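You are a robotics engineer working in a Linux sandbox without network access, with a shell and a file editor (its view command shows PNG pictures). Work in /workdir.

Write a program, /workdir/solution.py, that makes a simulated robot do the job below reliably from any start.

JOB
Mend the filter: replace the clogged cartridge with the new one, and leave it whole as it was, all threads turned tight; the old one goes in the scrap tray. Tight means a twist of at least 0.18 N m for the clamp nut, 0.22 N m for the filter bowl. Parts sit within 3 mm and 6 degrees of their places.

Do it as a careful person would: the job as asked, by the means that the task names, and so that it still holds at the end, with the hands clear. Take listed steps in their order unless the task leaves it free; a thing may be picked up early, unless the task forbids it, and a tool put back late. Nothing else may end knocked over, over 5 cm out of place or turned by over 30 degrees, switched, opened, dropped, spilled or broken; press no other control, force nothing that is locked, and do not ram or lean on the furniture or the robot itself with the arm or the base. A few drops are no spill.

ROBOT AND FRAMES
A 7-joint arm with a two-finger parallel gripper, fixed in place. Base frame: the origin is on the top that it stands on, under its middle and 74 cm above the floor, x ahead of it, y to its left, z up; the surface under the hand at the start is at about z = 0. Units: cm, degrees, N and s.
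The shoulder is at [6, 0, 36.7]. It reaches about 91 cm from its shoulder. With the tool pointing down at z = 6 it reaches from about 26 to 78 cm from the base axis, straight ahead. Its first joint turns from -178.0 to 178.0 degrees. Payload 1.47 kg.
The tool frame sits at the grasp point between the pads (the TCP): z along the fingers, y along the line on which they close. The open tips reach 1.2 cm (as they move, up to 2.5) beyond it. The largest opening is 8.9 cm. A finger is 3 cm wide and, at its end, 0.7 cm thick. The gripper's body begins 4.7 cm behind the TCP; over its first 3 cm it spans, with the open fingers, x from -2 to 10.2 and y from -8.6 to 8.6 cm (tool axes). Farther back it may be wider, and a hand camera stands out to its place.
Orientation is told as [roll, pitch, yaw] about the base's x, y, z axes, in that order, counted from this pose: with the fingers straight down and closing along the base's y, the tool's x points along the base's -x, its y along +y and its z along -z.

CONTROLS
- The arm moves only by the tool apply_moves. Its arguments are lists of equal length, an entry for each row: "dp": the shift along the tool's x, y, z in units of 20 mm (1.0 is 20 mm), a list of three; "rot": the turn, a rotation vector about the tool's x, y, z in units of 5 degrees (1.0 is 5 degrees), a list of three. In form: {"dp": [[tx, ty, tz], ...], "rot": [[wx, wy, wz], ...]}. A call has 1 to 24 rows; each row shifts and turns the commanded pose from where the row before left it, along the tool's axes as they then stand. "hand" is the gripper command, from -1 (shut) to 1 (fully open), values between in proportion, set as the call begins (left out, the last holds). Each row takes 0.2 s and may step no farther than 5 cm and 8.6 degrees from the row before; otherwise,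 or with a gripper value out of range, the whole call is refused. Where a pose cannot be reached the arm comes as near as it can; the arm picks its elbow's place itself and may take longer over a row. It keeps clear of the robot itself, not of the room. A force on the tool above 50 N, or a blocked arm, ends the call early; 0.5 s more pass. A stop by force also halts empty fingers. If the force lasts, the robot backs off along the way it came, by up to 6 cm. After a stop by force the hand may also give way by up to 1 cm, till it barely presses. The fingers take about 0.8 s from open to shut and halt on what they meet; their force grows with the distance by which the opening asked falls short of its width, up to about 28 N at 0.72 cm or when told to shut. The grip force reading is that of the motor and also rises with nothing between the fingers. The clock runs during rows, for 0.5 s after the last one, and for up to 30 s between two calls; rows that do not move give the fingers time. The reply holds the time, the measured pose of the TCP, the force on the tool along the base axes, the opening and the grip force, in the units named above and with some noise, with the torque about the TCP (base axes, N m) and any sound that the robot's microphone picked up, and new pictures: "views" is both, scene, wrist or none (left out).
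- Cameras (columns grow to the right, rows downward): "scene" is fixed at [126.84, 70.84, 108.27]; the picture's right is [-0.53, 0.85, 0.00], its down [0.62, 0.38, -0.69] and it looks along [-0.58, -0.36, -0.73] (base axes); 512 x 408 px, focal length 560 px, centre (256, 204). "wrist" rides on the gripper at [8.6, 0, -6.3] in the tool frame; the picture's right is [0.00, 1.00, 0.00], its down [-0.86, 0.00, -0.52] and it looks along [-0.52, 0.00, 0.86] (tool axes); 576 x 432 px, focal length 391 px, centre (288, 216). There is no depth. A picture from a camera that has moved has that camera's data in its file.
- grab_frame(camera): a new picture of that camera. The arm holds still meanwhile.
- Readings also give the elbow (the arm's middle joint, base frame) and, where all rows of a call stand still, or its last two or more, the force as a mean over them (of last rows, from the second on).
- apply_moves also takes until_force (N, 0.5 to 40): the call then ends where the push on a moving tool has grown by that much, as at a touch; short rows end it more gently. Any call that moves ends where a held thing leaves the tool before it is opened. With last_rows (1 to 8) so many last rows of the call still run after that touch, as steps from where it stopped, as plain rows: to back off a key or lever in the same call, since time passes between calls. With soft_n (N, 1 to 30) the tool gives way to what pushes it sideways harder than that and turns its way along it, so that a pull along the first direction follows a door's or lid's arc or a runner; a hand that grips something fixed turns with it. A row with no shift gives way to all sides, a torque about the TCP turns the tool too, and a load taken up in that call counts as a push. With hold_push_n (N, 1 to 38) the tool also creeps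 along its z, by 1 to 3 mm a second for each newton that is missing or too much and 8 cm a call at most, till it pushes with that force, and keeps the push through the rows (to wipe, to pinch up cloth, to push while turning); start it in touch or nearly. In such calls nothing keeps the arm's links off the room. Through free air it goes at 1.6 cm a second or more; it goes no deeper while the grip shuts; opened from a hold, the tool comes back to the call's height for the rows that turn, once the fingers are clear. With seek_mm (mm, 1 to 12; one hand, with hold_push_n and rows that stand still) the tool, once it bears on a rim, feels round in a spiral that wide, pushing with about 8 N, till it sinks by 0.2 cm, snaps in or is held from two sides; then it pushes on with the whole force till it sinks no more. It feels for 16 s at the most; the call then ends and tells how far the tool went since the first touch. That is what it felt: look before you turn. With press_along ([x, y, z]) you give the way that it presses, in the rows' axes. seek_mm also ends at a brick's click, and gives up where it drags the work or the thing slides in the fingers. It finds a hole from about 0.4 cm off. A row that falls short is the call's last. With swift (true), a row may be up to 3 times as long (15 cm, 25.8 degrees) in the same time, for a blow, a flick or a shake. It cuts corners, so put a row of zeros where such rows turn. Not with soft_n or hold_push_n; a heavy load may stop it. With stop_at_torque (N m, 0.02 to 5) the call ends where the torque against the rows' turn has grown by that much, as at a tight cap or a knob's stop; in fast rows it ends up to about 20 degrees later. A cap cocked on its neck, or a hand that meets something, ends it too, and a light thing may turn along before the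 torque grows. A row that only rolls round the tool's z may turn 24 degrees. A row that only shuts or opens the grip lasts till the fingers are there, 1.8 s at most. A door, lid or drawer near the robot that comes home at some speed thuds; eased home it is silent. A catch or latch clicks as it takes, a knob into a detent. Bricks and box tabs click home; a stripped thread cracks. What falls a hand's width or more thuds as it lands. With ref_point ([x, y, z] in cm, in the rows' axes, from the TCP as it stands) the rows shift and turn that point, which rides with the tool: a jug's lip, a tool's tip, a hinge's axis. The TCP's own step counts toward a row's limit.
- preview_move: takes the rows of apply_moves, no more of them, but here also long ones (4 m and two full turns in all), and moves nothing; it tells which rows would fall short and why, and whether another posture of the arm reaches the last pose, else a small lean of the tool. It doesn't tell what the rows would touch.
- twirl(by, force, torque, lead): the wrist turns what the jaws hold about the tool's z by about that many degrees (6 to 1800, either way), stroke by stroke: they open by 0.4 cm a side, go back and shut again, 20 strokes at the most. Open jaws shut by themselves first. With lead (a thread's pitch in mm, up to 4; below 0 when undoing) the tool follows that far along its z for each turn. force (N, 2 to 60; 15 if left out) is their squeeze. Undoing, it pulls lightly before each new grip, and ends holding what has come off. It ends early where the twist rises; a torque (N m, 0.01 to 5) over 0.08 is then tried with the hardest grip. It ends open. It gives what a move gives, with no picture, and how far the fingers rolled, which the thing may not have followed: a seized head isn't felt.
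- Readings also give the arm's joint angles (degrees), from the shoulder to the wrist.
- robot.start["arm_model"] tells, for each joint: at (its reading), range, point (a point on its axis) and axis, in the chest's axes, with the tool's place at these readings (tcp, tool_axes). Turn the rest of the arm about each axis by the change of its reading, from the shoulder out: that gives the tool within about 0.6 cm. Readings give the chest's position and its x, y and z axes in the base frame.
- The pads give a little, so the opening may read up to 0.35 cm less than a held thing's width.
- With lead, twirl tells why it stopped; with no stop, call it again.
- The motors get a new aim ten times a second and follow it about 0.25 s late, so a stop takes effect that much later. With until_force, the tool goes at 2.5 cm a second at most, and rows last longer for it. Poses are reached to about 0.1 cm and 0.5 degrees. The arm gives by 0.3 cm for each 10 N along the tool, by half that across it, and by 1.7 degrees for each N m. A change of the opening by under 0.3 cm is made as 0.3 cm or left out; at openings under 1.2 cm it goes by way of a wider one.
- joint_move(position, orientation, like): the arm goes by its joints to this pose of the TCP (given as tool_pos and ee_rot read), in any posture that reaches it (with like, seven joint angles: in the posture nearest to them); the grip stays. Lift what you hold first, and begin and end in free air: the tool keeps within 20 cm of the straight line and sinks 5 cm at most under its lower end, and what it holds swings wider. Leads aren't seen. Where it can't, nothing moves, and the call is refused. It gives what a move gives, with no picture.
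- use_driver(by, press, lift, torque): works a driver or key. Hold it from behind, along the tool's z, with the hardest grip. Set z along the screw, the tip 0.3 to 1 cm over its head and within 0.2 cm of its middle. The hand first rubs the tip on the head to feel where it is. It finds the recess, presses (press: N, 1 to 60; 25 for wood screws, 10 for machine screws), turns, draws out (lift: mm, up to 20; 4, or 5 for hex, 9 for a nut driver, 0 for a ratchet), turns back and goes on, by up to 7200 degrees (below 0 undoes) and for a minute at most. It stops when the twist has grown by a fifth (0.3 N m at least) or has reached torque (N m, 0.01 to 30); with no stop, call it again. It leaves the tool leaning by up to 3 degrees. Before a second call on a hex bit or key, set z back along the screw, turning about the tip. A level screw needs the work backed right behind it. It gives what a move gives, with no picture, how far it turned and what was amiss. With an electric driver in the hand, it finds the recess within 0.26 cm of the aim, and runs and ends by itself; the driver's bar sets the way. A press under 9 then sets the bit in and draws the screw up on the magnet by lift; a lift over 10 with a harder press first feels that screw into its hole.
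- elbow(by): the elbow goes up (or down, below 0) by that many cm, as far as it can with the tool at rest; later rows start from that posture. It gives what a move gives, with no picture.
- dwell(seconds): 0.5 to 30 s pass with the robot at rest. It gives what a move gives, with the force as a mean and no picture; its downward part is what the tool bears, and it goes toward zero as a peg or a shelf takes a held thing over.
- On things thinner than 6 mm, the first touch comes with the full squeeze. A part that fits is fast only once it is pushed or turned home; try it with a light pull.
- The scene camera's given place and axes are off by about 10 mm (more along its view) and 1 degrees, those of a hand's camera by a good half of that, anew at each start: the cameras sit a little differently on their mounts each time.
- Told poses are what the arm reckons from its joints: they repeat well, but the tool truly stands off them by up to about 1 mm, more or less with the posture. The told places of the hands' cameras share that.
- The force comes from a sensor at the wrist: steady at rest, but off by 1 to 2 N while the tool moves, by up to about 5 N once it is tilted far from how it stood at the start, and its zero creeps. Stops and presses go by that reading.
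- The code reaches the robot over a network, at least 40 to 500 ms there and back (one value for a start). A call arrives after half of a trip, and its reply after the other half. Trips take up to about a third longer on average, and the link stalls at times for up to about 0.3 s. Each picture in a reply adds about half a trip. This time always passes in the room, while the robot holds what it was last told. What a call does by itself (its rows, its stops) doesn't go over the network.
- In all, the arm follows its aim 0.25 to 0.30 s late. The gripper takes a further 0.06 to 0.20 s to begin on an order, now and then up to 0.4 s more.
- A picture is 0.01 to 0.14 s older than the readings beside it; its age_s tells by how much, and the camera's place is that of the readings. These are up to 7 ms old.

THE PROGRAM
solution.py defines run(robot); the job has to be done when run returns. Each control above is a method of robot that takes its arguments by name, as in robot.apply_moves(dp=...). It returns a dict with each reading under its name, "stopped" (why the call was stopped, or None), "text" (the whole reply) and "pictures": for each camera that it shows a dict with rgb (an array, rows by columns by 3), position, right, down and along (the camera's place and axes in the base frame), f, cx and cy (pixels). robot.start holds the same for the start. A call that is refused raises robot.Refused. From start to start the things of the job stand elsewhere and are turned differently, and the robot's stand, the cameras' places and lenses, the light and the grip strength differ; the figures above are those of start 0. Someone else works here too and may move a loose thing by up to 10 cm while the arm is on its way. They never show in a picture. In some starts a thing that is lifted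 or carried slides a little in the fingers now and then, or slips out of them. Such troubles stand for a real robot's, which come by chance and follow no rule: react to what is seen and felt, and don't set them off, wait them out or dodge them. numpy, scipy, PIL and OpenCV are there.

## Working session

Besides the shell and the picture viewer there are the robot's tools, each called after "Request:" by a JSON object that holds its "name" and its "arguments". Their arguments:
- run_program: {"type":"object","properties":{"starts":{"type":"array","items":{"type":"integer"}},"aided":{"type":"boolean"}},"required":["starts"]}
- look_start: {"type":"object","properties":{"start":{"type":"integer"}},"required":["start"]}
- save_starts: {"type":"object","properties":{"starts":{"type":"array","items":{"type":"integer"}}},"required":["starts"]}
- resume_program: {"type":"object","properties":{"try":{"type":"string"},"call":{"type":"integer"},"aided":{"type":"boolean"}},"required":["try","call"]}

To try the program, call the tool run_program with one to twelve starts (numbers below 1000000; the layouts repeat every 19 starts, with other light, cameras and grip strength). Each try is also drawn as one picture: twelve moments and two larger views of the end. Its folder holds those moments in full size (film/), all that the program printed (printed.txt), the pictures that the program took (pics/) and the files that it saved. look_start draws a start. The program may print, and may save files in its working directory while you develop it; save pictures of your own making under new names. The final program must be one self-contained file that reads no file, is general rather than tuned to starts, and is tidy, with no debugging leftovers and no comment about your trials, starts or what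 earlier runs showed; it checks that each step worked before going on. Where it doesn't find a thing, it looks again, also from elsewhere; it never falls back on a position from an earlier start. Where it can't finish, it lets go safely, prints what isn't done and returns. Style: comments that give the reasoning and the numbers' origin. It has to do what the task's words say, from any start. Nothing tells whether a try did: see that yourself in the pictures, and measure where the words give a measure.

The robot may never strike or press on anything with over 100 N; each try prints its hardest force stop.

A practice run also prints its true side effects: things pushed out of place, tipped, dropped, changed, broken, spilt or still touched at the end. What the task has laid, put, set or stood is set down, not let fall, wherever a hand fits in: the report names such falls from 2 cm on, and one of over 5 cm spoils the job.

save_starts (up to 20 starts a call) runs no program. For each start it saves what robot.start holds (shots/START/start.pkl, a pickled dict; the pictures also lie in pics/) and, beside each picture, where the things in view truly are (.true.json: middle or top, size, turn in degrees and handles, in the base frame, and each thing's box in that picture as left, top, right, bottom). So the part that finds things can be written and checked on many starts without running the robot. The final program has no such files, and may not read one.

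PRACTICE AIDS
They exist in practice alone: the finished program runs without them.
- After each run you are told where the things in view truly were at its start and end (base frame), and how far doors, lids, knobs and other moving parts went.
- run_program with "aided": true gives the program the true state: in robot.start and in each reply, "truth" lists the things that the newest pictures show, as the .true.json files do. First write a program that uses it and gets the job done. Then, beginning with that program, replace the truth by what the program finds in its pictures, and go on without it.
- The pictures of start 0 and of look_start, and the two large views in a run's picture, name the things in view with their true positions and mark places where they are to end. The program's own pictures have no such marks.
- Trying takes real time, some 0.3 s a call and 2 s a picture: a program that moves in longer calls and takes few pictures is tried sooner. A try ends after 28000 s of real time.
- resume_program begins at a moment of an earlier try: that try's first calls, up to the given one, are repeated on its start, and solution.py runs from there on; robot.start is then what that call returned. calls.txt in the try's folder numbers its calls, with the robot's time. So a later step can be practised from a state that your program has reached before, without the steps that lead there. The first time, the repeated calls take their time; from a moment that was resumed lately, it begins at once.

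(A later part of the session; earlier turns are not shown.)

```bash
cd /workdir && cat src/f_room.py
```

```text
# ---------------------------------------------------------------------------------------------
# What stands where, and how the hand keeps clear of it
# ---------------------------------------------------------------------------------------------

def hand_points(opening, hold=None):
    """Points on the underside of the hand and of what it holds, in the tool's axes."""
    fingers = [(x, side * (opening / 2 + y), z) for side in (-1, 1) for x in (-1.3, 1.3)
               for y, z in ((0.0, 2.3), (0.8, 2.3), (2.2, -1.2))]
    body = [(x, y, -4.7) for x in (-2.5, 2.5) for y in (-8.6, -6, -3, 0, 3, 6, 8.6)]
    body += [(x, y, -4.7) for x in (5.0, 7.6, 10.2) for y in (-3, 0, 3)]
    body += [(-4.0, y, -7.7) for y in (-4, 0, 4)]
    points = np.array(fingers + body)
    if hold:
        rim = ring(hold.part.radius, n=8) @ turn([0, -hold.lean, 0]).T + hold.top
        points = np.vstack([points, rim, rim - hold.part.height * hold.axis])
    return points


class Room:
    """A map of the table in 0.5 cm cells, and the places of the known things on it."""

    CELL, HALF = 0.5, 100.0
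    TALL = 27.0     # what isn't known is taken to be as high as the leaflet

    def __init__(self, centre):
        self.centre = centre            # the filter's axis
        self.tops = {}                  # loose parts: the middle of the top, where last seen
        self.tray = None                # middle and heading
        self.cells = at_height(grid(ARM_AXIS, self.HALF, self.CELL), 0)
        self.low = np.zeros(self.cells.shape[:2], bool)
        self.votes = np.zeros(self.cells.shape[:2])
        self.to_tall = None

    def index(self, points):
        ij = np.rint((np.asarray(points)[..., :2] - ARM_AXIS + self.HALF) / self.CELL).astype(int)
        ij = np.clip(ij, 0, len(self.cells) - 1)
        return ij[..., 1], ij[..., 0]

    def away_from(self, point):
        return np.linalg.norm(self.cells[..., :2] - point[:2], axis=-1)

    def posts(self, skip=None):
        """The known things as upright cylinders (x, y, radius, top): the filter's foot with its
        two ports, its bowl or stack, and the loose parts."""
        posts = [(*self.centre, 6.5, 3.5), (*self.centre, 3.0, BOWL_TOP)]
        posts += [(*top[:2], part.radius, top[2]) for part, top in self.tops.items() if part is not skip]
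        return np.array(posts)

    def take_in(self, view, wood):
        """Where a sight line ends on wood or on the tray, nothing tall stands. The floor is wood
        too, but less yellow and, with its planks, more finely patterned than the table."""
        unhidden = view.clear.copy()
        for x, y, radius, top in self.posts():
            hull = view.project(np.vstack([ring(radius + 0.5), ring(radius + 0.5, top)]) + [x, y, 0])
            if np.abs(hull).max() < 5000:
                cv2.fillConvexPoly(unhidden, cv2.convexHull(hull.astype(np.int32)), 0.0)
        pixels = view.project(self.cells)
        seen = (view.read(unhidden, pixels) > 0.5) & (self.away_from(view.eye) < 2.2 * view.eye[2])
        colours = view.read(view.colour, pixels) - wood
        wooden = looks("wood", colours) & seen
        self.low |= wooden | (looks("red", colours) & seen)
        self.to_tall = None
        near = wooden & (self.away_from(self.centre) < 17)
        if near.sum() > 200 and view.eye[2] > 35:
            light = view.colour[..., 0]
            fine = np.abs(cv2.GaussianBlur(light, (0, 0), 0.6) - cv2.GaussianBlur(light, (0, 0), 1.8))
            fine = view.read(cv2.GaussianBlur(np.minimum(fine, 0.03), (0, 0), 4), pixels)
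            yellow = colours[..., 2] - 0.15 * colours[..., 1]       # glare lowers both alike
            floor = fine / np.median(fine[near]) - 1 - (yellow - np.median(yellow[near])) / 0.025
            self.votes[seen] += np.where(wooden, np.clip(1.2 - floor, -1, 1), -1)[seen]

    def known_ground(self):
        covered = np.zeros_like(self.low)
        for x, y, radius, _ in self.posts():
            covered |= self.away_from(np.array([x, y])) < radius + 2.5
        if self.tray:
            covered |= self.away_from(self.tray[0]) < 9.0
        return covered

    def tall_distance(self, points):
        if self.to_tall is None:
            self.low |= self.known_ground()
            tall = ndimage.binary_opening(~self.low, iterations=3)
            self.to_tall = (ndimage.distance_transform_edt(~tall) - ndimage.distance_transform_edt(tall)) * self.CELL
        return self.to_tall[self.index(points)]

    def gaps(self, points, skip):
        """For each point and obstacle: the distance across, and the height over its top."""
        posts = self.posts(skip)
        beside = np.linalg.norm(points[:, None, :2] - posts[:, :2], axis=-1) - posts[:, 2]
        return (np.column_stack([beside, self.tall_distance(points)]),
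                points[:, 2:] - np.append(posts[:, 3], self.TALL))

    def clearance(self, pose, shape, skip=None):
        return np.maximum(*self.gaps(pose.position + shape @ pose.axes.T, skip)).min()

    def safe_height(self, pose, shape, margin=2.5):
        """The lowest TCP height here that leaves a margin to everything, the tray's rim too."""
        points = pose.position + shape @ pose.axes.T
        beside, over = self.gaps(points, None)
        lowest = min(points[:, 2].min() - 1.5, over[beside < margin + 0.5].min(initial=np.inf))
        return pose.position[2] + margin - lowest

    def way(self, start, goal, shape):
        """Rows from one pose to another: up, round the arm's axis just high enough, and down."""
        swing = bearing(goal.position) - bearing(start.position)
        radii = distance_out(start.position), distance_out(goal.position)
        turning = abs(goal.twist - start.twist - swing) + abs(goal.pitch - start.pitch)
        count = int(max(np.radians(abs(swing)) * max(radii) + abs(radii[1] - radii[0]), turning / 3)) + 2
        track = np.linspace([bearing(start.position), radii[0], start.position[2], start.twist, start.pitch],
                            [bearing(goal.position), radii[1], goal.position[2], goal.twist, goal.pitch], count)

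        def pose_of(row):
            return Pose(at_height(ARM_AXIS + row[1] * direction(np.radians(row[0])), row[2]), *row[3:])

        ends = track[[0, -1]].copy()
        needed = [self.safe_height(pose_of(row), shape) for row in track]
        track[:, 2] = np.maximum(track[:, 2], ndimage.maximum_filter1d(needed, 7))
        track = np.vstack([ends[0], track, ends[1]])
        # Rows of equal effort: 3 cm or 7 degrees of the hand's own turn each.
        steps = np.diff(track, axis=0)
        length = np.linalg.norm(np.diff([pose_of(row).position for row in track], axis=0), axis=1)
        effort = np.maximum(length / 3, (np.abs(steps[:, 3] - steps[:, 0]) + np.abs(steps[:, 4])) / 7)
        effort = np.concatenate([[0], np.cumsum(effort + 1e-6)])
        marks = np.linspace(0, effort[-1], int(np.ceil(effort[-1])) + 1)[1:]
        rows = np.column_stack([np.interp(marks, effort, column) for column in track.T])
        return [pose_of(row).within_reach() for row in rows]

    def best_twist(self, pose_for, shape, now, skip=None):
        """The pose, of those that `pose_for(twist)` gives, with room for the hand (4 cm is
        enough), little turning, and the last joint well inside its range."""
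        def cost(twist):
            room = self.clearance(pose_for(twist), shape, skip)
            return -min(room, 4.0) + abs(twist - now) / 300 + abs(twist) / 200
        return pose_for(min(np.arange(-120.0, 121.0, 15.0), key=cost))

    def parking_place(self, part, keep_off=()):
        """The bare spot near the filter that best meets the distances the hand needs."""
        bare = (ndimage.gaussian_filter(self.votes, 2.0) > 0.1) | self.known_ground()
        regions, _ = ndimage.label(ndimage.binary_opening(bare, iterations=4))
        table = regions == regions[self.index(self.centre)]
        to_filter, out = self.away_from(self.centre), distance_out(self.cells)
        # The hand's body is 8.6 cm to each side and passes over all but the bowl and the stack.
        wide = 14.0
        slack = [ndimage.distance_transform_edt(table) * self.CELL - part.radius - 5.0,
                 self.tall_distance(self.cells) - 9.0, to_filter - wide, out - 28, 66 - out,
                 self.away_from(self.tray[0]) - (18.0 if part is BOWL else 14.0)]
        slack += [self.away_from(top) - (wide if BOWL in (part, other) else 8.5)
                  for other, top in self.tops.items() if other is not part]
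        slack += [self.away_from(spot) - 6.0 for spot in keep_off]
        merit = np.minimum(np.min(slack, axis=0), 1.5) - 0.08 * to_filter + 0.05 * np.minimum(slack[0], 6)
        merit[slack[0] < -2.5] = -np.inf
        if not np.isfinite(merit.max()):
            raise CannotFinish("no bare spot was seen on the table")
        return self.cells.reshape(-1, 3)[merit.argmax()][:2]
```

```bash
cd /workdir && cat src/g_job.py
```

```text
# ---------------------------------------------------------------------------------------------
# The job
# ---------------------------------------------------------------------------------------------

def grip_pose(part, top, twist, pitch=0.0):
    """The pose that puts the pads' middle (1.4 cm past the TCP) on an upright part's axis. A
    pitched hand stays higher, as the fingertips' corners then dip towards the table."""
    pinch = top + (part.grip - 1.4 + 1.2 * abs(np.sin(np.radians(pitch)))) * UP
    return Pose(pinch - 1.4 * Pose(pinch, twist, pitch).axes[:, 2], twist, pitch)


def open_width(part):
    """An opening that leaves 1.4 cm on each side of a part."""
    return 2 * part.radius + 2.9


class Job:
    def __init__(self, robot):
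        self.robot, self.arm = robot, Arm(robot)
        self.mount = Mount(robot.start)
        self.calibration = self.room = self.wood = None
        self.fitted = {}        # what is on the filter, with the height of its top

    # ---- looking and getting about ----

    def look(self):
        self.arm.rest(views="wrist")
        view = View(self.arm.reply, "wrist", self.mount)
        if self.arm.hold:
            held = self.arm.hold
            edge = outline(held.part, view.tool + view.tool_axes @ held.top,
                           view.tool_axes @ held.axis, view.eye)[0]
            hull = cv2.convexHull(view.project(edge).astype(np.int32))
            cv2.fillConvexPoly(view.clear, hull, 0.0)
            cv2.polylines(view.clear, [hull], True, 0.0, 12)
        return view

    def shape(self):
        return hand_points(self.arm.opening, self.arm.hold)

    def go(self, goal):
        goal = goal.within_reach()
        self.arm.follow(self.room.way(self.arm.pose, goal, self.shape()))
        self.arm.check_arrival(goal)

    def over_filter(self, z, twist):
        return Pose(at_height(self.room.centre, z), twist)

    def twist_at_filter(self):
        """A twist for working on the filter, with room for the hand at its lowest."""
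        return self.room.best_twist(lambda t: self.over_filter(18.0, t), self.shape(), self.arm.pose.twist).twist

    # ---- getting to know the place ----

    def find_filter(self):
        """Go over the filter, as the scene camera or else the wrist camera shows it. At 36 cm
        the fingers clear the leaflet even where a joint move dips."""
        self.arm.open_to(8.9)
        self.arm.move(self.arm.pose.at(max(38.0, self.arm.position[2])))
        for twist in (None, 0.0, 110.0, -110.0):
            if twist is not None:
                self.arm.move(Pose(self.arm.position, twist))
            self.arm.rest(views="both")
            scene = View(self.arm.reply, "scene")
            for view in (scene, View(self.arm.reply, "wrist", self.mount)):
                wood = wood_colour(view.colour_at(at_height(grid(ARM_AXIS, 70, 2), 0)))
                for place in filter_places(view, wood)[:2]:
                    self.calibration = Calibration(self.mount, place)
                    try:
                        # Elbow up and over the line to the hand: the posture with most room.
                        self.arm.call("joint_move", position=[*place, 38.0],
                                      orientation=[0, 0, bearing(place) % 360 - 180],
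                                      like=[bearing(place), 0, 0, 105, 0, 75, 0])
                    except self.robot.Refused:
                        continue
                    # The scene camera's pose is off by enough to shift a place by 5 cm.
                    if self.calibration.add(self.look(), BOWL, BOWL_TOP, 8.0):
                        return scene, place if view is scene else None
        raise CannotFinish("the filter was not found")

    def survey(self):
        """Look round from over the filter: that calibrates the camera and maps the table."""
        scene, scene_place = self.find_filter()
        views = [self.calibration.sights[0][0]]
        for twist in (65.0, 130.0, -65.0, -130.0):
            self.arm.move(Pose(at_height(self.calibration.centre, 37.0), twist))
            views.append(self.look())
            self.calibration.add(views[-1], BOWL, BOWL_TOP, 3.0)
        # Near views, some off to the side, tell a shift of the camera from a turn of it.
        for twist, aside in ((-110.0, (0, 0)), (-10.0, (-3, 3)), (-10.0, (2.5, -3.5)), (75.0, (0, 0))):
            pose = Pose(at_height(self.calibration.centre, 20.0), twist)
            self.arm.move(Pose(pose.position + pose.axes @ [*aside, 0], twist))
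            self.calibration.add(self.look(), BOWL, BOWL_TOP, 2.0)
        if np.sum(self.calibration.scatter() < 0.25) < 6:
            raise CannotFinish("the pictures of the filter do not agree on its place")
        centre = self.calibration.centre
        self.fitted = {BOWL: BOWL_TOP, NUT: NUT_TOP}
        self.room = Room(centre)
        self.wood = wood_colour(np.array([v.colour_at(at_height(grid(centre, 14, 1), 0)) for v in views]))
        self.scene_shift = np.zeros(2) if scene_place is None else centre - scene_place
        for view in views:
            self.room.take_in(view, self.wood)
        self.room.tray = self.search(TRAY, views)
        self.room.tops[NEW] = self.search(NEW, views)

    def spot(self, thing, view, wood, centre, half):
        if thing is TRAY:
            return find_tray(view, wood, centre, half + 9)
        top = find_upright(view, wood, thing, centre, half)
        return top if top is not None and np.linalg.norm(top[:2] - self.room.centre) > 5 else None

    def search(self, thing, views=()):
        """Find the tray or a loose part anywhere: in the views given, in the scene camera, and
        then in new views from over the filter and from farther along the table."""
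        centre = self.room.centre
        for view in views:
            found = self.spot(thing, view, self.wood, centre, 45)
            if found is not None:
                return found
        for aside in (0.0, 25.0, -25.0):
            out = direction(np.radians(bearing(centre) + aside)) * distance_out(centre)
            for twist in (0.0, 120.0, -120.0):
                self.go(Pose(at_height(ARM_AXIS + out, 37.0), twist))
                view = self.look()
                self.room.take_in(view, self.wood)
                found = self.spot(thing, view, self.wood, view.tool, 40)
                if found is not None:
                    return found
        raise CannotFinish(f"the {thing.name} was not found")

    # ---- taking a part from the table ----

    def plan_grip(self, part, top):
        """An upright grip with room for the hand; for a far part, the least pitch that reaches."""
        shape = hand_points(open_width(part))
        if grip_pose(part, top, 0.0).overreach() <= 0:
            return self.room.best_twist(lambda t: grip_pose(part, top, t), shape, self.arm.pose.twist, part)
        poses = [grip_pose(part, top, 0.0, pitch) for pitch in np.arange(5.0, 46.0, 5.0)]
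        pose = next((p for p in poses if p.overreach() <= 0), poses[-1])
        if pose.overreach() > 0.8:
            raise CannotFinish(f"the {part.name} is out of reach")
        return pose

    def pick(self, part):
        """Grip a part on the table and lift it. It is looked at from above, from just over it
        and between the fingers, since it may be moved at any time."""
        self.arm.open_to(open_width(part))
        for _ in range(10):
            grip = self.plan_grip(part, self.room.tops[part])
            self.go(grip.at(self.room.tops[part][2] + 15))
            view = self.look()
            top = self.spot(part, view, self.wood, self.room.tops[part], 14)
            self.room.tops[part] = self.search(part) if top is None else top
            self.room.take_in(view, self.wood)
            if top is not None and self.close_in(part):
                return
        raise CannotFinish(f"the {part.name} could not be picked up")

    def close_in(self, part):
        top = self.room.tops[part]
        grip = self.plan_grip(part, top)
        # Two looks in a row have to agree, with the fingertips 2.5 cm over the part.
        for count in range(6):
            over = grip.at(top[2] + 5.0)
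            if np.linalg.norm(over.position[:2] - self.arm.position[:2]) < 1 and abs(over.twist - self.arm.pose.twist) < 5:
                self.arm.move(over)
            else:
                self.go(over)
            before, top = top, self.spot(part, self.look(), self.wood, top, 7)
            if top is None:
                return False
            self.room.tops[part] = top
            moved = np.linalg.norm(top - before)
            grip = self.plan_grip(part, top) if moved > 1 else grip_pose(part, top, grip.twist, grip.pitch)
            if count and moved < 0.15:
                break
        else:
            return False
        self.arm.move(grip.at(top[2] + 3.2))
        if not self.arm.feel_down(grip, 1.0):
            self.arm.settle(grip)
            seen, share = fit_upright(self.look(), part, top, reaches=(10, 5, 2.5))
            if share > 0.4 and np.linalg.norm(seen - top) < 0.3:
                if self.shut_on(part, top):
                    del self.room.tops[part]
                    self.arm.move(self.arm.pose.raised(3.0), 1.0)
                    return True
                self.arm.open_to(open_width(part))
        self.arm.move(self.arm.pose.at(top[2] + 5.0))
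        return False

    def hold_of(self, part, top):
        """The hold on an upright part at `top`, with the tool as it stands."""
        pose = self.arm.pose
        offset = pose.axes.T @ (top - pose.position)
        return Hold(part, offset * [1, 0, 1], pose.pitch if abs(pose.pitch) > 2 else 0.0)

    def shut_on(self, part, top):
        """Shut the fingers; True if they stop at the part's width (the pads give 0.35 cm)."""
        self.arm.rest(3, hand=-1.0)
        if not -0.4 < self.arm.opening - 2 * part.radius < 0.25:
            return False
        self.arm.hold = self.hold_of(part, top)
        return True

    def check_hold(self):
        """Look at the held part and follow it if it has slid. Gives the view."""
        view = self.look()
        hold, share = find_in_hand(view, self.arm.hold)
        if share > 0.45:
            # Changes within the fit's own scatter are left alone.
            lean = hold.lean if abs(hold.lean - self.arm.hold.lean) > 3 else self.arm.hold.lean
            moved = np.linalg.norm(hold.top - self.arm.hold.top) > 0.2 or lean == hold.lean
            self.arm.hold = Hold(hold.part, hold.top if moved else self.arm.hold.top, lean)
        return view

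    # ---- setting a part down ----

    def set_down(self, top, twist):
        """Lower the held part till the ground bears it, let go and rise clear of it."""
        part = self.arm.hold.part
        goal = self.arm.hold.pose_for(top, twist)
        self.arm.move(goal.at(min(goal.position[2] + 2.5, self.arm.position[2])), 1.5)
        if not (self.arm.feel_down(goal.raised(0.5)) or self.arm.feel_down(goal.raised(-0.8), 0.12)):
            raise Mishap(f"nothing bore the {part.name} where it was to stand")
        self.arm.open_to(2 * part.radius + 1.6)
        self.arm.move(self.arm.pose.at(top[2] + 5.0), 1.5)

    def park(self):
        part = self.arm.hold.part
        top = at_height(self.room.parking_place(part), part.height)
        if abs(self.arm.hold.lean) > 4:
            pose = self.arm.hold.pose_for(top, 0.0)
        else:
            pose = self.room.best_twist(lambda t: self.arm.hold.pose_for(top, t),
                                        hand_points(open_width(part)), self.arm.pose.twist)
        self.go(pose.raised(4.0))
        self.check_hold()
        self.set_down(top, pose.twist)
        self.room.tops[part] = top
        seen = self.spot(part, self.look(), self.wood, top, 5)
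        self.room.tops[part] = top if seen is None else seen

    def scrap(self):
        """Lay the held cartridge in the tray, looking at the tray again on the way down."""
        part = self.arm.hold.part
        for height in (13.0, 5.0, 5.0, 5.0, 5.0, 5.0):
            middle = self.room.tray[0]
            # Up to 2 cm off the middle still leaves the fingers room: towards the easier reach.
            out = unit(middle - ARM_AXIS) * np.clip(np.clip(distance_out(middle), 23, 69) - distance_out(middle), -2, 2)
            top = at_height(middle + out, TRAY_FLOOR + part.height)
            pose = self.room.best_twist(lambda t: self.arm.hold.pose_for(top, t),
                                        hand_points(2 * part.radius + 1.6), self.arm.pose.twist)
            self.go(pose.raised(height))
            view = self.check_hold()
            tray = self.spot(TRAY, view, self.wood, middle, 12)
            self.room.take_in(view, self.wood)
            self.room.tray = tray or self.search(TRAY)
            if tray and height < 6 and np.linalg.norm(tray[0] - middle) < 1.0:
                break
        else:
            raise Mishap("the tray kept moving")
        self.set_down(top, pose.twist)
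        self.arm.open_to(8.9)
        self.arm.move(self.arm.pose.raised(6.0))
        if find_upright(self.look(), self.wood, part, top, 3, TRAY_FLOOR, "red") is None:
            print("not seen in tray")

    # ---- taking the filter apart ----

    def look_at_filter(self):
        self.go(self.over_filter(18.0, self.twist_at_filter()))
        return self.look()

    def top_cartridge(self, z):
        """Which cartridge lies uppermost, by the colour of its face at height z."""
        view = self.look_at_filter()
        face = at_height(self.room.centre, z) + ring(1.6)
        shares = {p: share_of(p.colour, view, self.wood, face) for p in (MINERAL, CARBON, CLOGGED)}
        part = max(shares, key=shares.get)
        if shares[part] < 0.4 or find_on_rod(view, part, self.room.centre, z) is None:
            raise CannotFinish("the stack is not as the leaflet shows it")
        return part

    def reach_round(self, part, z):
        """Bring the open fingers down round a part on the filter whose top is at z."""
        self.arm.open_to(open_width(part))
        twist = self.arm.pose.twist
        grip = self.over_filter(max(z + part.grip, LOWEST_OVER_ROD), twist)
        self.arm.settle(grip.at(17.0))
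        if self.arm.feel_down(grip, 1.0):
            self.arm.move(grip.at(18.0))
            raise Mishap(f"something is in the way of the {part.name}")
        self.arm.settle(grip)

    def take_off(self, part):
        """Take a part off the filter, unscrewing it if it has a thread, and lift it clear."""
        z = self.fitted[part]
        view = self.look_at_filter()
        if part is NUT:
            self.calibration.add(view, NUT, z, 1.0)
        self.reach_round(part, z)
        if part is NUT:
            self.calibration.add(self.look(), NUT, z, 0.7)
        if part.lead:
            offset = self.hold_of(part, at_height(self.room.centre, z)).top * [0, 0, 1]
            for _ in range(5):
                if "come off" in self.arm.call("twirl", by=-1800, force=30, lead=-part.lead):
                    break
            else:
                raise CannotFinish(f"the {part.name} does not come off")
            self.arm.hold = Hold(part, offset, 0.0)
            self.arm.rest(hand=-1.0)
        elif not self.shut_on(part, at_height(self.room.centre, z)):
            raise Mishap(f"the {part.name} was not gripped")
        self.check_hold()
        del self.fitted[part]
        self.lift_clear()

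    def lift_clear(self):
        """Lift the held part till its foot is 3 cm over the stack, allowing for any slide."""
        for _ in range(3):
            hold = self.arm.hold
            clear = hold.pose_for(at_height(self.room.centre, NUT_TOP + 3.0 + hold.part.height), 0.0).position[2]
            if self.arm.position[2] > clear - 0.6:
                return
            self.arm.move(self.arm.pose.at(clear), 1.0)
            self.check_hold()

    # ---- putting it together ----

    def line_up(self, foot):
        """Hold the part upright on the filter's axis with its foot at a height."""
        part = self.arm.hold.part
        twist = -135.0 if part.lead else self.twist_at_filter()
        top = at_height(self.room.centre, foot + part.height)
        self.go(self.arm.hold.pose_for(top + 1.5 * UP, twist))
        self.check_hold()
        self.arm.settle(self.arm.hold.pose_for(top, twist))

    def slide_on(self, z):
        """Slide the held cartridge down the rod till its top is at z."""
        part = self.arm.hold.part
        self.line_up(ROD_TOP + 1.0)
        goal = self.arm.hold.pose_for(at_height(self.room.centre, z), self.arm.pose.twist)
        lowest = max(goal.position[2] - 0.5, LOWEST_OVER_ROD - 0.1)
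        for _ in range(3):
            if not self.arm.feel_down(self.arm.pose.at(max(goal.position[2] + 0.5, lowest))):
                self.arm.feel_down(self.arm.pose.at(lowest), 0.12)
            if self.arm.position[2] - goal.position[2] < 1.2:
                break
            # It bears on the rod's end or shoulder: feel round for the bore.
            self.arm.rest(3, hold_push_n=6, seek_mm=4)
        else:
            raise Mishap(f"the {part.name} does not go on the rod")
        self.arm.open_to(open_width(part))
        self.arm.move(self.arm.pose.at(18.0), 1.5)
        self.fitted[part] = z
        top = find_on_rod(self.look(), part, self.room.centre, z)
        if top is None or abs(top[2] - z) > 0.6:
            print("cartridge not seen", part.name, top)

    def start_thread(self, z):
        """Set the held nut or bowl on its thread and turn it in till a light pull shows it caught."""
        part = self.arm.hold.part
        start = at_height(self.room.centre, z + part.turns * part.lead / 10)
        self.line_up((NUT_TOP if part is BOWL else ROD_TOP) + 1.0)
        for attempt in range(3):
            goal = self.arm.hold.pose_for(start, self.arm.pose.twist)
            if not self.arm.feel_down(self.arm.pose.at(goal.position[2] + 0.7)):
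                self.arm.feel_down(self.arm.pose.at(goal.position[2] - 0.6), 0.12)
            if attempt or self.arm.position[2] - goal.position[2] > 0.2:
                self.arm.rest(3, hold_push_n=6, seek_mm=3)
            if abs(self.arm.position[2] - goal.position[2]) > 1.0:
                break
            self.arm.call("apply_moves", dp=[[0, 0, 0]] * 20, rot=[[0, 0, 0]] * 2 + [[0, 0, 3]] * 18, hold_push_n=5)
            low = self.arm.pose
            if not self.arm.line(low.raised(0.8), 0.1, until_force=9):
                self.arm.line(low.raised(0.1))
                return
            self.arm.settle(self.arm.hold.pose_for(start + UP, -135.0))
        raise Mishap(f"the {part.name} does not catch on its thread")

    def screw_on(self, z):
        """Screw the held nut or bowl on and turn it tight, with its top at z."""
        part = self.arm.hold.part
        self.start_thread(z)
        self.arm.hold = None
        self.fitted[part] = z
        tight = 0
        for _ in range(8):
            why = self.arm.call("twirl", by=1800, force=35, torque=part.torque, lead=part.lead)
            if "nothing" in why:
                raise Mishap(f"the {part.name} came off again")
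            tight = tight + 1 if "rose" in why else 0
            if tight == 3:
                break
        else:
            raise CannotFinish(f"the {part.name} did not come tight")
        self.arm.open_to(open_width(part))
        self.arm.move(self.arm.pose.at(18.0), 1.5)
        top = find_on_rod(self.look(), part, self.room.centre, z)
        if top is None or abs(top[2] - z) > 0.3:
            print("thread part not seated", part.name, top)

    # ---- the whole ----

    def recover(self, part, seat):
        """After a mishap, get the hand empty and clear, and learn where the part has got to."""
        if self.arm.hold:
            if np.linalg.norm(self.arm.position[:2] - self.room.centre) < 2:
                self.lift_clear()
            self.park()
            return
        lost_at = self.arm.position
        self.arm.move(self.arm.pose.at(max(lost_at[2] + 2, 18.0)), 1.5)
        self.arm.open_to(open_width(part))
        view = self.look_at_filter()
        self.fitted.pop(part, None)
        for z in (seat, seat + part.turns * part.lead / 10):
            top = find_on_rod(view, part, self.room.centre, z)
            if top is not None and share_of(part.colour, view, self.wood, top + ring(0.7 * part.radius)) > 0.3:
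                self.fitted[part] = top[2]
                return
        self.room.tops[part] = at_height(lost_at, part.height)

    def shift(self, part, seat, deliver):
        """Take a part from wherever it is and deliver it; `seat` is its top's height on the filter."""
        failed = False
        for _ in range(6):
            try:
                if failed:
                    self.recover(part, seat)
                if part in self.fitted:
                    self.take_off(part)
                else:
                    self.pick(part)
                return deliver()
            except Mishap as mishap:
                print(f"Trying again: {mishap}")
                failed = True
        raise CannotFinish(f"the {part.name} could not be put in its place")

    def mend(self):
        self.survey()
        if grip_pose(NEW, self.room.tops[NEW], 0.0).overreach() > 0:
            self.shift(NEW, SEAT, self.park)
        self.shift(BOWL, BOWL_TOP, self.park)
        self.shift(NUT, NUT_TOP, self.park)
        sound = []
        for level in (3, 2, 1):
            z = SEAT + level * NEW.height
            part = self.top_cartridge(z)
            self.fitted[part] = z
            if part is CLOGGED:
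                break
            self.shift(part, z, self.park)
            sound.insert(0, (part, z))
        else:
            raise CannotFinish("no clogged cartridge was found")
        self.shift(CLOGGED, z, self.scrap)
        for part, seat in [(NEW, z)] + sound:
            self.shift(part, seat, lambda: self.slide_on(seat))
        for part, seat in ((NUT, NUT_TOP), (BOWL, BOWL_TOP)):
            self.shift(part, seat, lambda: self.screw_on(seat))
        self.arm.move(self.arm.pose.at(30.0))


def run(robot):
    job = Job(robot)
    try:
        job.mend()
    except (Mishap, CannotFinish) as trouble:
        print("Not done:", trouble)
```

```bash
cd /workdir && cat src/b_view.py src/c_cal.py
```

```text
# ---------------------------------------------------------------------------------------------
# Pictures
# ---------------------------------------------------------------------------------------------

class Mount:
    """The wrist camera's seat on the tool: the told one, and a correction that is learnt."""

    def __init__(self, reply):
        picture, axes = reply["pictures"]["wrist"], tool_axes(reply["ee_rot"])
        self.place = axes.T @ (picture["position"] - np.array(reply["tool_pos"]))
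        told = np.column_stack([picture[k] for k in ("right", "down", "along")])
        self.axes = Rotation.from_matrix(axes.T @ told).as_matrix()
        self.fix = np.zeros(6)      # shift in cm, then turn in degrees, in the tool's axes

    def pose(self, tool, axes):
        return tool + axes @ (self.place + self.fix[:3]), axes @ turn(self.fix[3:]) @ self.axes


class View:
    """One picture with its camera. Colours are kept as logarithms (lightness, red over blue,
    green over both), so that shade changes the first alone and a colour cast is an offset."""

    def __init__(self, reply, camera, mount=None):
        picture = reply["pictures"][camera]
        self.f, self.centre = picture["f"], np.array([picture["cx"], picture["cy"]]) - 0.5
        self.tool, self.tool_axes = np.array(reply["tool_pos"], float), tool_axes(reply["ee_rot"])
        self.mount = mount
        if mount:
            self.seat()
        else:
            self.eye = np.array(picture["position"], float)
            self.axes = np.column_stack([picture[k] for k in ("right", "down", "along")])
        log = np.log(cv2.GaussianBlur(np.asarray(picture["rgb"], np.float32), (0, 0), 0.8) + 8)
        red, green, blue = log[..., 0], log[..., 1], log[..., 2]
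        self.colour = np.dstack([log.mean(axis=2), red - blue, green - (red + blue) / 2])
        self.clear = np.ones(red.shape, np.float32)
        if mount:
            self.mask_fingers(reply["gripper_width"])

    def seat(self):
        self.eye, self.axes = self.mount.pose(self.tool, self.tool_axes)

    def mask_fingers(self, opening):
        """Blank out the fingers, as a little more than their 3 cm width and 2.5 cm reach."""
        for side in (-1, 1):
            corners = [(x, side * (opening / 2 + y), z) for x in (-1.8, 1.8)
                       for y, z in ((-0.25, 2.4), (1.2, 2.4), (-0.25, -3.5), (4.0, -3.5))]
            pixels = self.project(self.tool + np.array(corners) @ self.tool_axes.T)
            cv2.fillConvexPoly(self.clear, cv2.convexHull(pixels.astype(np.int32)), 0.0)

    def project(self, points):
        local = (points - self.eye) @ self.axes
        return self.centre + self.f * local[..., :2] / np.maximum(local[..., 2:], 1e-3)

    def on_plane(self, pixels, z):
        flat = (np.asarray(pixels, float) - self.centre) / self.f
        rays = at_height(flat, 1.0) @ self.axes.T
        return self.eye + rays * (z - self.eye[2]) / np.minimum(rays[..., 2:], -1e-3)

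    def read(self, image, pixels):
        """An image's values at any array of pixels; nan outside the frame."""
        flat = np.clip(pixels.reshape(-1, 2), -9, 9999).astype(np.float32)
        count = len(flat)
        flat = np.resize(flat, (-(-count // 1024), 1024, 2))
        out = cv2.remap(image, flat, None, cv2.INTER_LINEAR, borderValue=(np.nan,) * 3)
        return out.reshape((-1,) + image.shape[2:])[:count].reshape(pixels.shape[:-1] + image.shape[2:])

    def sees(self, points):
        return self.read(self.clear, self.project(points)) > 0.5

    def colour_at(self, points):
        return self.read(self.colour, self.project(points))


# ---------------------------------------------------------------------------------------------
# Fitting a part's outline to the edges in a picture
# ---------------------------------------------------------------------------------------------

# Edges count by lightness and hue. Hue weighs more: shadows and wood grain hardly change it.
EDGE_WEIGHTS = np.array([1.0, 1.5, 2.0], np.float32)


def outline(part, top, axis, eye, n=48, sides=True):
    """Points and tangents of a part's edges as seen from the eye, with a weight for each (0 where
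    it is hidden). `top` is the middle of the top face and `axis` points out of that face."""
    first = unit(np.cross(axis, [0.6, 0.8, 0.0] if abs(axis[2]) > 0.7 else UP))
    plane = np.array([first, np.cross(axis, first)])
    out = ring(1.0, n=n)[:, :2] @ plane
    along = np.cross(axis, out)
    to_eye = eye - top
    facing = out @ to_eye > part.radius
    top_seen = to_eye @ axis > 0
    rim = top + part.radius * out
    weight = np.where(facing | top_seen, 1.0, 0.0)
    if part.fillet:
        # A rounded edge is seen where the sight line grazes it; on the near side, where there is
        # only a gleam somewhere on the rounding, its middle stands in and counts less.
        core = top + (part.radius - part.fillet) * out - part.fillet * axis
        sight = eye - core
        slope = np.arctan2(-np.sum(sight * out, axis=1), sight @ axis)
        slope = np.where(slope > 0, slope, np.minimum(-2 * slope, np.pi / 4))[:, None]
        rim = core + part.fillet * (np.cos(slope) * out + np.sin(slope) * axis)
        weight = weight * np.where(facing, 0.3, 1.0)
    points, tangents, weights = [rim], [along], [weight]
    if part.hole:
        face = top if top_seen else top - part.height * axis
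        points.append(face + part.hole * out[::2])
        tangents.append(along[::2])
        weights.append(np.ones(n // 2))
    if sides:
        foot = top - part.height * axis
        points.append(foot + part.radius * out)
        tangents.append(along)
        weights.append(np.where(facing | ((eye - foot) @ axis < 0), 0.5, 0.0))
        flat = plane @ to_eye
        spread = np.arccos(min(1.0, part.radius / max(np.linalg.norm(flat), 1e-6)))
        steps = np.linspace(0.1, 0.9, max(3, int(n * part.height / part.radius / 9)))[:, None]
        for sign in (-1, 1):
            angle = np.arctan2(flat[1], flat[0]) + sign * spread
            graze = np.array([np.cos(angle), np.sin(angle)]) @ plane
            points.append(top + part.radius * graze - steps * part.height * axis)
            tangents.append(np.tile(axis, (len(steps), 1)))
            weights.append(np.full(len(steps), 0.5 if spread > 0.3 else 0.0))
    return np.vstack(points), np.vstack(tangents), np.concatenate(weights)


def across(view, points, tangents):
    """The points' pixels and the picture's unit normals to the tangents there."""
    pixels = view.project(points)
    step = view.project(points + 0.01 * tangents) - pixels + 1e-9
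    return pixels, unit(step[..., ::-1] * [1, -1])


def find_edges(view, points, tangents, reach):
    """Search up to `reach` pixels across an outline: the edges' pixels, normals and firmness."""
    pixels, normals = across(view, points, tangents)
    offsets = np.arange(-reach - 1, reach + 1.01, 0.5)
    line = view.read(view.colour, pixels[:, None] + offsets[:, None] * normals[:, None])
    change = np.nan_to_num(np.linalg.norm((line[:, 3:] - line[:, :-3]) * EDGE_WEIGHTS, axis=2))
    offsets = offsets[:-3] + 0.75
    peak = (change[:, 1:-1] >= change[:, :-2]) & (change[:, 1:-1] > change[:, 2:])
    # Of two edges the nearer is preferred, unless the other is much the stronger.
    merit = peak * np.sqrt(change[:, 1:-1]) * np.exp(-0.7 * (offsets[1:-1] / reach) ** 2)
    rows, best = np.arange(len(points)), merit.argmax(axis=1) + 1
    before, here, after = (change[rows, best + k] for k in (-1, 0, 1))
    shift = 0.25 * (after - before) / np.maximum(2 * here - before - after, 1e-6)
    shift = offsets[best] + np.clip(shift, -0.25, 0.25)
    firm = np.clip((here - 0.03) / 0.07, 0, 1) * peak.any(axis=1)    # grain stays under 0.03
    return pixels + shift[:, None] * normals, normals, firm


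def fit_outlines(sightings, start, spread, reaches, masked=True):
    """Fit numbers to the edges in one or more pictures. `sightings(numbers)` lists (view, outline)
    pairs; `spread` is how far each number may be expected to lie from `start`. Gives the numbers
    and, for each picture, the share of the outline that lies on an edge."""
    start, spread = np.asarray(start, float), np.asarray(spread, float)
    numbers = start

    def measure(reach):
        found = []
        for view, (points, tangents, weights) in sightings(numbers):
            seen = view.sees(points) if masked else np.isfinite(view.colour_at(points)[:, 0])
            found.append((*find_edges(view, points, tangents, reach), weights * seen))
        return found

    def gaps(values):
        return [np.sum((view.project(shape[0]) - pixels) * normals, axis=1)
                for (view, shape), (pixels, normals, _, _) in zip(sightings(values), edges)]

    for reach in reaches:
        edges = measure(reach)
        trust = np.concatenate([firm * weights for _, _, firm, weights in edges])
        for _ in range(2):      # reweighting, so that stray edges lose their pull
            gap = np.concatenate(gaps(numbers))
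            pull = np.sqrt(trust / (1 + (gap / (0.35 * reach)) ** 2))
            numbers = least_squares(
                lambda v: np.concatenate([pull * np.concatenate(gaps(v)), (v - start) / spread]),
                numbers, method="lm", max_nfev=3 * (len(start) + 1), x_scale=spread).x
    edges = measure(2.5)
    shares = [np.sum(weights * firm * (np.abs(gap) < 1.5)) / max(weights.sum(), 12.0)
              for gap, (_, _, firm, weights) in zip(gaps(numbers), edges)]
    return numbers, shares


def edge_map(view, part, z, centre, half, sides=True):
    """How well an upright part with its top at z fits at each point of a grid (0 to 1)."""
    middle = at_height(centre, z)
    per_pixel = np.linalg.norm(view.eye - middle) / view.f
    step = max(1.5 * per_pixel, half / 45)
    places = at_height(grid(centre, half, step), z)
    points, tangents, weights = outline(part, middle, UP, view.eye, n=28, sides=sides)
    points, tangents, weights = points[weights > 0], tangents[weights > 0], weights[weights > 0]
    blur = 0.45 * step / per_pixel
    soft = cv2.GaussianBlur(view.colour, (0, 0), blur) * EDGE_WEIGHTS
    pixels, normals = across(view, places[..., None, :] + (points - middle), tangents)

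    def change(direction):
        span = (1 + blur) * direction
        return np.linalg.norm(view.read(soft, pixels + span) - view.read(soft, pixels - span), axis=-1)

    # An edge counts only as far as it runs along the outline.
    strength = np.nan_to_num(np.maximum(change(normals) - change(normals[..., ::-1] * [1, -1]), 0))
    seen = (view.read(view.clear, pixels) > 0.5) * weights
    score = np.sum(seen * strength / (strength + 0.1), axis=-1)
    return places, score / np.maximum(seen.sum(axis=-1), 0.7 * weights.sum())


def peaks(score, count, apart):
    """Indices of the highest local maxima of a map, at least `apart` cells from each other."""
    best = np.argwhere((score == ndimage.maximum_filter(score, 2 * apart + 1)) & (score > 0))
    return [tuple(i) for i in sorted(best, key=lambda i: -score[tuple(i)])[:count]]


def fit_upright(view, part, top, sides=True, reaches=(4, 2.5, 2)):
    """Refine the place of an upright part whose top is at a known height."""
    xy, (share,) = fit_outlines(
        lambda v: [(view, outline(part, at_height(v, top[2]), UP, view.eye, sides=sides))],
        top[:2], (2, 2), reaches)
    return at_height(xy, top[2]), share


# ---------------------------------------------------------------------------------------------
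# Finding the filter's axis, and with it the wrist camera's true seat
# ---------------------------------------------------------------------------------------------

class Calibration:
    """The filter is fixed, so its top must come out at one place however the hand is turned or
    raised. That gives both the place and the camera's seat, which is told only to about 6 mm
    (more along the view) and 0.6 degrees."""

    SPREAD = np.array([0.6, 0.6, 1.0, 0.6, 0.6, 0.6, 10.0, 10.0])

    def __init__(self, mount, centre):
        self.mount, self.centre = mount, np.array(centre[:2], float)
        self.sights = []        # (view, part, height of its top, its pixel, its distance)

    def apply(self, numbers):
        self.mount.fix, self.centre = numbers[:6].copy(), numbers[6:].copy()
        for view, *_ in self.sights:
            view.seat()

    def add(self, view, part, z, half):
        """Take in a picture of a part on the filter's axis. False if the part is not in it."""
        best_top, best_share = None, 0.55
        for rise in (0.0, -0.8, 0.8):
            places, score = edge_map(view, part, z + rise, self.centre, half, sides=False)
            for index in peaks(score, 2, 3):
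                top, (share,) = fit_outlines(
                    lambda v: [(view, outline(part, v, UP, view.eye, sides=False))],
                    places[index], (2, 2, 1), (4, 2.5, 2))
                if share > best_share:
                    best_top, best_share = top, share
            if best_share > 0.8:
                break
        if best_top is None:
            return False
        self.sights.append((view, part, z, view.project(best_top), np.linalg.norm(best_top - view.eye)))
        prior = np.concatenate([np.zeros(6), self.centre])

        def misfit(numbers):
            self.apply(numbers)
            rows = [(numbers - prior) / self.SPREAD]
            for seen, thing, height, pixel, distance in self.sights:
                top = at_height(self.centre, height)
                size = seen.f * thing.radius * (1 / np.linalg.norm(top - seen.eye) - 1 / distance)
                rows.append(np.append(seen.project(top) - pixel, size) / 0.5)   # good to 0.5 px
            return np.concatenate(rows)

        start = np.concatenate([self.mount.fix, self.centre])
        self.apply(least_squares(misfit, start, loss="soft_l1", f_scale=2.0).x)
        return True

    def scatter(self):
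        """How far each picture's own finding lies from the common place, in cm."""
        return np.array([np.linalg.norm(view.on_plane(pixel, z)[:2] - self.centre)
                         for view, _, z, pixel, _ in self.sights])
```

```bash
cd /workdir && cat src/d_find.py dev/wrap.py dev/tr.sh dev/build.sh dev/lib.py; ls runs | tail -30
```

```text
# ---------------------------------------------------------------------------------------------
# Finding things by colour and outline. Colours are taken relative to the table's wood as the
# same camera sees it, which cancels that camera's brightness and cast.
# ---------------------------------------------------------------------------------------------

def wood_colour(colours):
    """The typical colour among those that can be wood (red over blue by a good third or more)."""
    colours = colours.reshape(-1, 3)
    warm = (colours[:, 1] > 0.3) & (colours[:, 1] < 0.95) & (np.abs(colours[:, 2] - 0.07) < 0.1)
    return np.median(colours[warm], axis=0) if warm.any() else np.array([4.7, 0.6, 0.06])


def looks(kind, colours):
    """Whether colours (relative to the wood) are of a kind. Uncoloured things lie 0.35 to 0.5
    under the wood in red over blue; glare on the table takes off up to 0.25."""
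    light, warm, green = np.moveaxis(colours, -1, 0)
    plain = (warm < -0.25) & (warm > -0.8)
    return {
        "wood": lambda: (warm > -0.27) & (warm < 0.35) & (np.abs(green) < 0.1),
        "red": lambda: (green < -0.27) & (warm > -0.25),
        "blue": lambda: warm < -0.8,
        "white": lambda: plain & (light > -0.5),
        "grey": lambda: plain & (light > -1.3) & (light < 0.55),
        "black": lambda: (warm < -0.15) & (warm > -0.8) & (light < -0.5),
        "steel": lambda: (warm < -0.12) & (warm > -0.8),
        "brown": lambda: (warm > -0.15) & (green > -0.27) & (green < 0.02),
    }[kind]()


def share_of(kind, view, wood, points):
    """The share of those points that the view sees which have a kind of colour (last axis)."""
    seen = view.sees(points)
    right = looks(kind, view.colour_at(points) - wood) & seen
    return right.sum(axis=-1) / np.maximum(seen.sum(axis=-1), 0.5 * seen.shape[-1])


def filter_places(view, wood):
    """Likely places of the filter, best first: a dark foot on open table, over it a mirror body
    that shows the table's colour, and a round top at the bowl's height."""
    places = at_height(grid(ARM_AXIS, 72, 1.0), 0)
    towards = unit(at_height(view.eye - places, 0))[..., None, :]
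    beside = np.cross(UP, towards)

    def arc(radius, z, half_angle):
        a = np.radians(np.linspace(-half_angle, half_angle, 11))[:, None]
        return places[..., None, :] + radius * (np.cos(a) * towards + np.sin(a) * beside) + z * UP

    foot = view.colour_at(arc(3.7, 1.0, 100)) - wood
    score = np.mean((foot[..., 0] < -0.25) & (foot[..., 1] < -0.2), axis=-1)
    score *= share_of("wood", view, wood, arc(9.0, 0.0, 120))
    score *= 0.3 + 0.7 * share_of("wood", view, wood, arc(2.9, 8.0, 50))
    score *= 0.5 + 0.5 * share_of("steel", view, wood, places[..., None, :] + ring(1.7, BOWL_TOP, 8))
    score *= np.abs(np.linalg.norm(places[..., :2] - ARM_AXIS, axis=-1) - 47) < 25
    found = []
    for index in peaks(ndimage.gaussian_filter(score, 0.7), 4, 5):
        tops, fit = edge_map(view, BOWL, BOWL_TOP, places[index], 2.0, sides=False)
        if score[index] > 0.15:
            found.append((score[index] * fit.max(), tops.reshape(-1, 3)[fit.argmax()][:2]))
    return [place for _, place in sorted(found, key=lambda entry: -entry[0])]


def find_tray(view, wood, centre, half):
    """The tray's middle and the heading of its long side, or None: its 13 x 11 cm outline is
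    slid and turned over the red in the picture, at half its height. Hidden spots don't count."""
    step = 0.25 if half < 30 else 0.5
    places = at_height(grid(centre, half, step), 1.6)
    red = looks("red", view.colour_at(places) - wood)
    votes = (np.where(red, 1.0, -1.0) * view.sees(places)).astype(np.float32)
    box, best = grid((0, 0), 10.5, step), (0.45, None)
    for heading in np.radians(np.arange(0, 180, 4)):
        u, v = np.abs(box @ direction(heading)), np.abs(box @ direction(heading + np.pi / 2))
        inside = (u < 6.5) & (v < 5.5)
        kernel = inside - 0.3 * ((u < 8.0) & (v < 7.0) & ~inside)
        score = cv2.filter2D(votes, -1, kernel / inside.sum(), borderType=cv2.BORDER_CONSTANT)
        if score.max() > best[0]:
            best = (score.max(), (places.reshape(-1, 3)[score.argmax()][:2], heading))
    return best[1]


def find_upright(view, wood, part, centre, half, floor=0.0, ground="wood"):
    """The top of a part that stands within `half` of a centre, or None. Colour proposes places,
    the outline has to confirm them, and open ground has to lie round most of it."""
    z, r = floor + part.height, part.radius
    face = np.vstack([ring(0.5 * r, n=6), ring(0.8 * r, n=10)])
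    places = at_height(grid(centre, half, r / 4), z)[..., None, :]
    score = share_of(part.colour, view, wood, places + face)
    score *= 1.1 - share_of(part.colour, view, wood, places + ring(1.6 * r, n=12))
    score = ndimage.gaussian_filter(score, 0.8)
    guesses = [(places[i][0], 0.5 * r) for i in peaks(score, 4, 4) if score[i] > 0.3]
    best_top, best_share = None, 0.6
    for guess, slack in guesses + [(np.asarray(centre), min(half, 4.0))]:
        tops, fit = edge_map(view, part, z, guess, slack, sides=part is not BOWL)
        top, share = fit_upright(view, part, tops.reshape(-1, 3)[fit.argmax()], sides=part is not BOWL)
        if (share > best_share and view.sees(top + ring(r)).mean() > 0.6
                and share_of(part.colour, view, wood, top + face) > (0.3 if part is BOWL else 0.6)
                and share_of(ground, view, wood, at_height(top, floor) + ring(r + 1.5)) > 0.3):
            best_top, best_share = top, share
            if share > 0.75:
                break
    return best_top


def find_on_rod(view, part, centre, z):
    """The top of a part on the filter's axis at about height z, or None."""
    tops, fit = edge_map(view, part, z, centre, 0.8, sides=False)
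    top, (share,) = fit_outlines(lambda v: [(view, outline(part, v, UP, view.eye, sides=False))],
                                 tops.reshape(-1, 3)[fit.argmax()], (0.5, 0.5, 0.5), (4, 2.5, 2))
    return top if share > 0.45 and np.linalg.norm(top[:2] - centre) < 0.5 else None


def find_in_hand(view, hold):
    """How the held part sits now, and how well that fits the picture. One picture can't tell a
    shift along its sight line, so only what weight and pads allow is left free: a slide straight
    down, and a turn about the pads."""
    part = hold.part
    lever = 1.4 - hold.top[2]       # from the top down to the middle of the pads
    pinch, down = hold.top - lever * hold.axis, view.tool_axes.T @ -UP

    def hold_of(v):
        return Hold(part, pinch + v[0] * down + [0, v[2], 0] + lever * turn([0, -v[1], 0]) @ -UP, v[1])

    def shape(v):
        held = hold_of(v)
        return outline(part, view.tool + view.tool_axes @ held.top, view.tool_axes @ held.axis, view.eye)

    def fit(slide, lean):
        return fit_outlines(lambda v: [(view, shape(v))], (slide, hold.lean + lean, 0.0),
                            (0.5, 2.0, 0.1), (7, 4, 2.5), masked=False)

    best, (share,) = fit(0.0, 0.0)
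    if share < 0.6:
        for slide in (0.3, 0.6, 0.9, 1.2, 1.6, 2.0):
            for lean in (0, -8, 8):
                numbers, (other,) = fit(slide, lean)
                if other > share + 0.05:
                    best, share = numbers, other
    return hold_of(best * [1, 1, 0]), share



# ======================= development logging (not part of the final file) =======================
import pickle as _pk, functools as _ft, traceback as _tb
_LOG = []; _TXT = []; _N = [0]; _D = [0]
def _f(v):
    if isinstance(v, (np.ndarray, list, tuple)):
        if len(v) > 8 and not isinstance(v, tuple): return '[..%d]' % len(v)
        return '[' + ' '.join(_f(a) for a in v) + ']'
    if isinstance(v, (float, np.floating)): return '%.2f' % v
    if isinstance(v, Part): return v.name.split()[0 if 'cart' in v.name else -1]
    if isinstance(v, Pose): return 'P(%s %.0f %.0f)' % (_f(v.position), v.twist, v.pitch)
    if isinstance(v, Hold): return 'H(%s %s %.1f)' % (_f(v.part), _f(v.top), v.lean)
    if isinstance(v, View): return 'V'
    if isinstance(v, (Job, Room, Calibration, Arm)): return ''
    return str(v)
def _say(s): _TXT.append('  ' * _D[0] + s)
class _Proxy:
    def __init__(s, r): s._r = r; s.start = r.start; s.Refused = r.Refused; s._keep(r.start, 'start', {})
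    def _keep(s, o, name, kw):
        d = {k: v for k, v in o.items() if k != 'pictures'}
        d['pictures'] = {c: {k: v for k, v in p.items() if k != 'rgb'} for c, p in (o.get('pictures') or {}).items()}
        d['n'] = _N[0]; d['name'] = name; d['kw'] = kw; d['hold'] = bool(_JOB) and _JOB[0].arm.hold and (_JOB[0].arm.hold.part.name, _JOB[0].arm.hold.top, _JOB[0].arm.hold.lean)
        d['fix'] = bool(_JOB) and _JOB[0].mount.fix.copy(); _LOG.append(d)
    def __getattr__(s, name):
        def call(**kw):
            _N[0] += 1
            o = getattr(s._r, name)(**kw); s._keep(o, name, kw)
            if 'tool_pos' in o:
                k = {a: b for a, b in kw.items() if a not in ('dp', 'rot', 'like')}
                extra = [l for l in o['text'].split('\n') if l.startswith(('heard', 'fingers rolled', 'the tool went'))]
                _say('#%d %s%s %s t%.0f p%s r%s J7 %.0f w%.2f g%.0f F%s %s %s' % (_N[0], '' if name == 'apply_moves' else name, len(kw.get('dp', [])) or '', ' '.join('%s=%s' % (a, _f(b)) for a, b in k.items()), o['time'], _f(o['tool_pos']), _f(o['ee_rot'][:2]), o['joint angles'][6], o['gripper_width'], o['grasp_force'], _f(o['contact_force']), 'STOP ' + o['stopped'][:70] if o['stopped'] else '', ' '.join(extra)))
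                if o.get('pictures') and 'truth' in o:
                    R = tool_axes(o['ee_rot']); h = _JOB[0].arm.hold
                    for t in o['truth']:
                        if 'centre' in t and t['name'] not in ('leaflet',) and (np.linalg.norm(np.array(t['centre'][:2]) - o['tool_pos'][:2]) < 3 or t.get('tilt', 0) > 3):
                            _say('   T %s c%s tilt %s z%s inhand %s' % (t['name'].split()[0], _f(t['centre']), t.get('tilt'), _f(t['foot_top_z']), _f(R.T @ (np.array(t['centre']) + UP * t['size'][2] / 2 - o['tool_pos']))))
            return o
        return call
def _trace(fn, name, deep=True):
    @_ft.wraps(fn)
    def g(*a, **k):
        if deep: _say('>%s %s' % (name, ' '.join(_f(x) for x in a))); _D[0] += 1
        try: r = fn(*a, **k)
        except Exception as e:
            _say('!! %s %r' % (name, e)); raise
        finally:
            if deep: _D[0] -= 1
        if not deep: _say('=%s(%s) %s' % (name, ' '.join(_f(x) for x in a if isinstance(x, (Part, Hold))), _f(r)))
        return r
    return g
_JOB = []
for _n in list(vars(Job)):
    if callable(getattr(Job, _n)) and _n not in ('__init__', 'look', 'shape', 'go', 'over_filter', 'twist_at_filter', 'spot', 'hold_of', 'plan_grip', 'mend', 'shift', 'check_hold', 'look_at_filter') and not _n.startswith('__'):
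        setattr(Job, _n, _trace(getattr(Job, _n), _n))
for _n in [n for n in globals() if n.startswith('find_') and n != 'find_edges']: globals()[_n] = _trace(globals()[_n], _n, False)
_add = Calibration.add
def _add2(s, *a):
    r = _add(s, *a); _say('=cal %s fix%s c%s sc%.2f' % (r, _f(s.mount.fix), _f(s.centre), s.scatter().max(initial=0))); return r
Calibration.add = _add2
_init = Job.__init__
def _init2(s, r): _init(s, r); _JOB.append(s)
Job.__init__ = _init2
_run = run
def run(robot):
    try: _run(_Proxy(robot))
    except Exception: _say(_tb.format_exc()); print(_tb.format_exc()[-400:])
    finally:
        open('trace.txt', 'w').write('\n'.join(_TXT) + '\n'); _pk.dump(_LOG, open('log.pkl', 'wb'))
#!/bin/bash
# compact trace: tr.sh RUN FROM TO
awk -v a=$2 -v b=$3 '{ if (match($0,/^ *#[0-9]+/)) {s=$1; sub("#","",s); n=s+0} if (n>=a && n<=b) print }' runs/$1/trace.txt | sed 's/^ *//; s/STOP stopped in row \([0-9]*\): the force on.*/TOUCH\1/; s/views=wrist/V/; s/until_force/uf/' | awk '/^T /{ if ($0 ~ /inhand \[[^ ]* [^ ]* (-|[0-2]\.)/ || $0 !~ /tilt [0-3] /) print; next} {print}' | cut -c1-175
#!/bin/bash
cd /workdir; cat src/*.py > solution.py; [ "$1" = final ] || cat dev/wrap.py >> solution.py; python -c "exec(open('solution.py').read())" && wc -l solution.py
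import sys,pickle,glob,time,json,os
for _f in sorted(glob.glob('/workdir/src/*.py')): exec(compile(open(_f).read(),_f,'exec'))
exec(open('/workdir/dev/viz.py').read())
np.set_printoptions(precision=2,suppress=True,linewidth=200)
015_start1
015_start11
015_start12
015_start14
015_start15
015_start17
015_start2
015_start3
015_start4
015_start5
015_start6
015_start7
016_start15
016_start17
016_start3
018_start0
018_start4
018_start7
019_start0
019_start1
019_start11
019_start14
019_start15
019_start2
019_start3
019_start4
019_start5
019_start6
019_start8
019_start9
```

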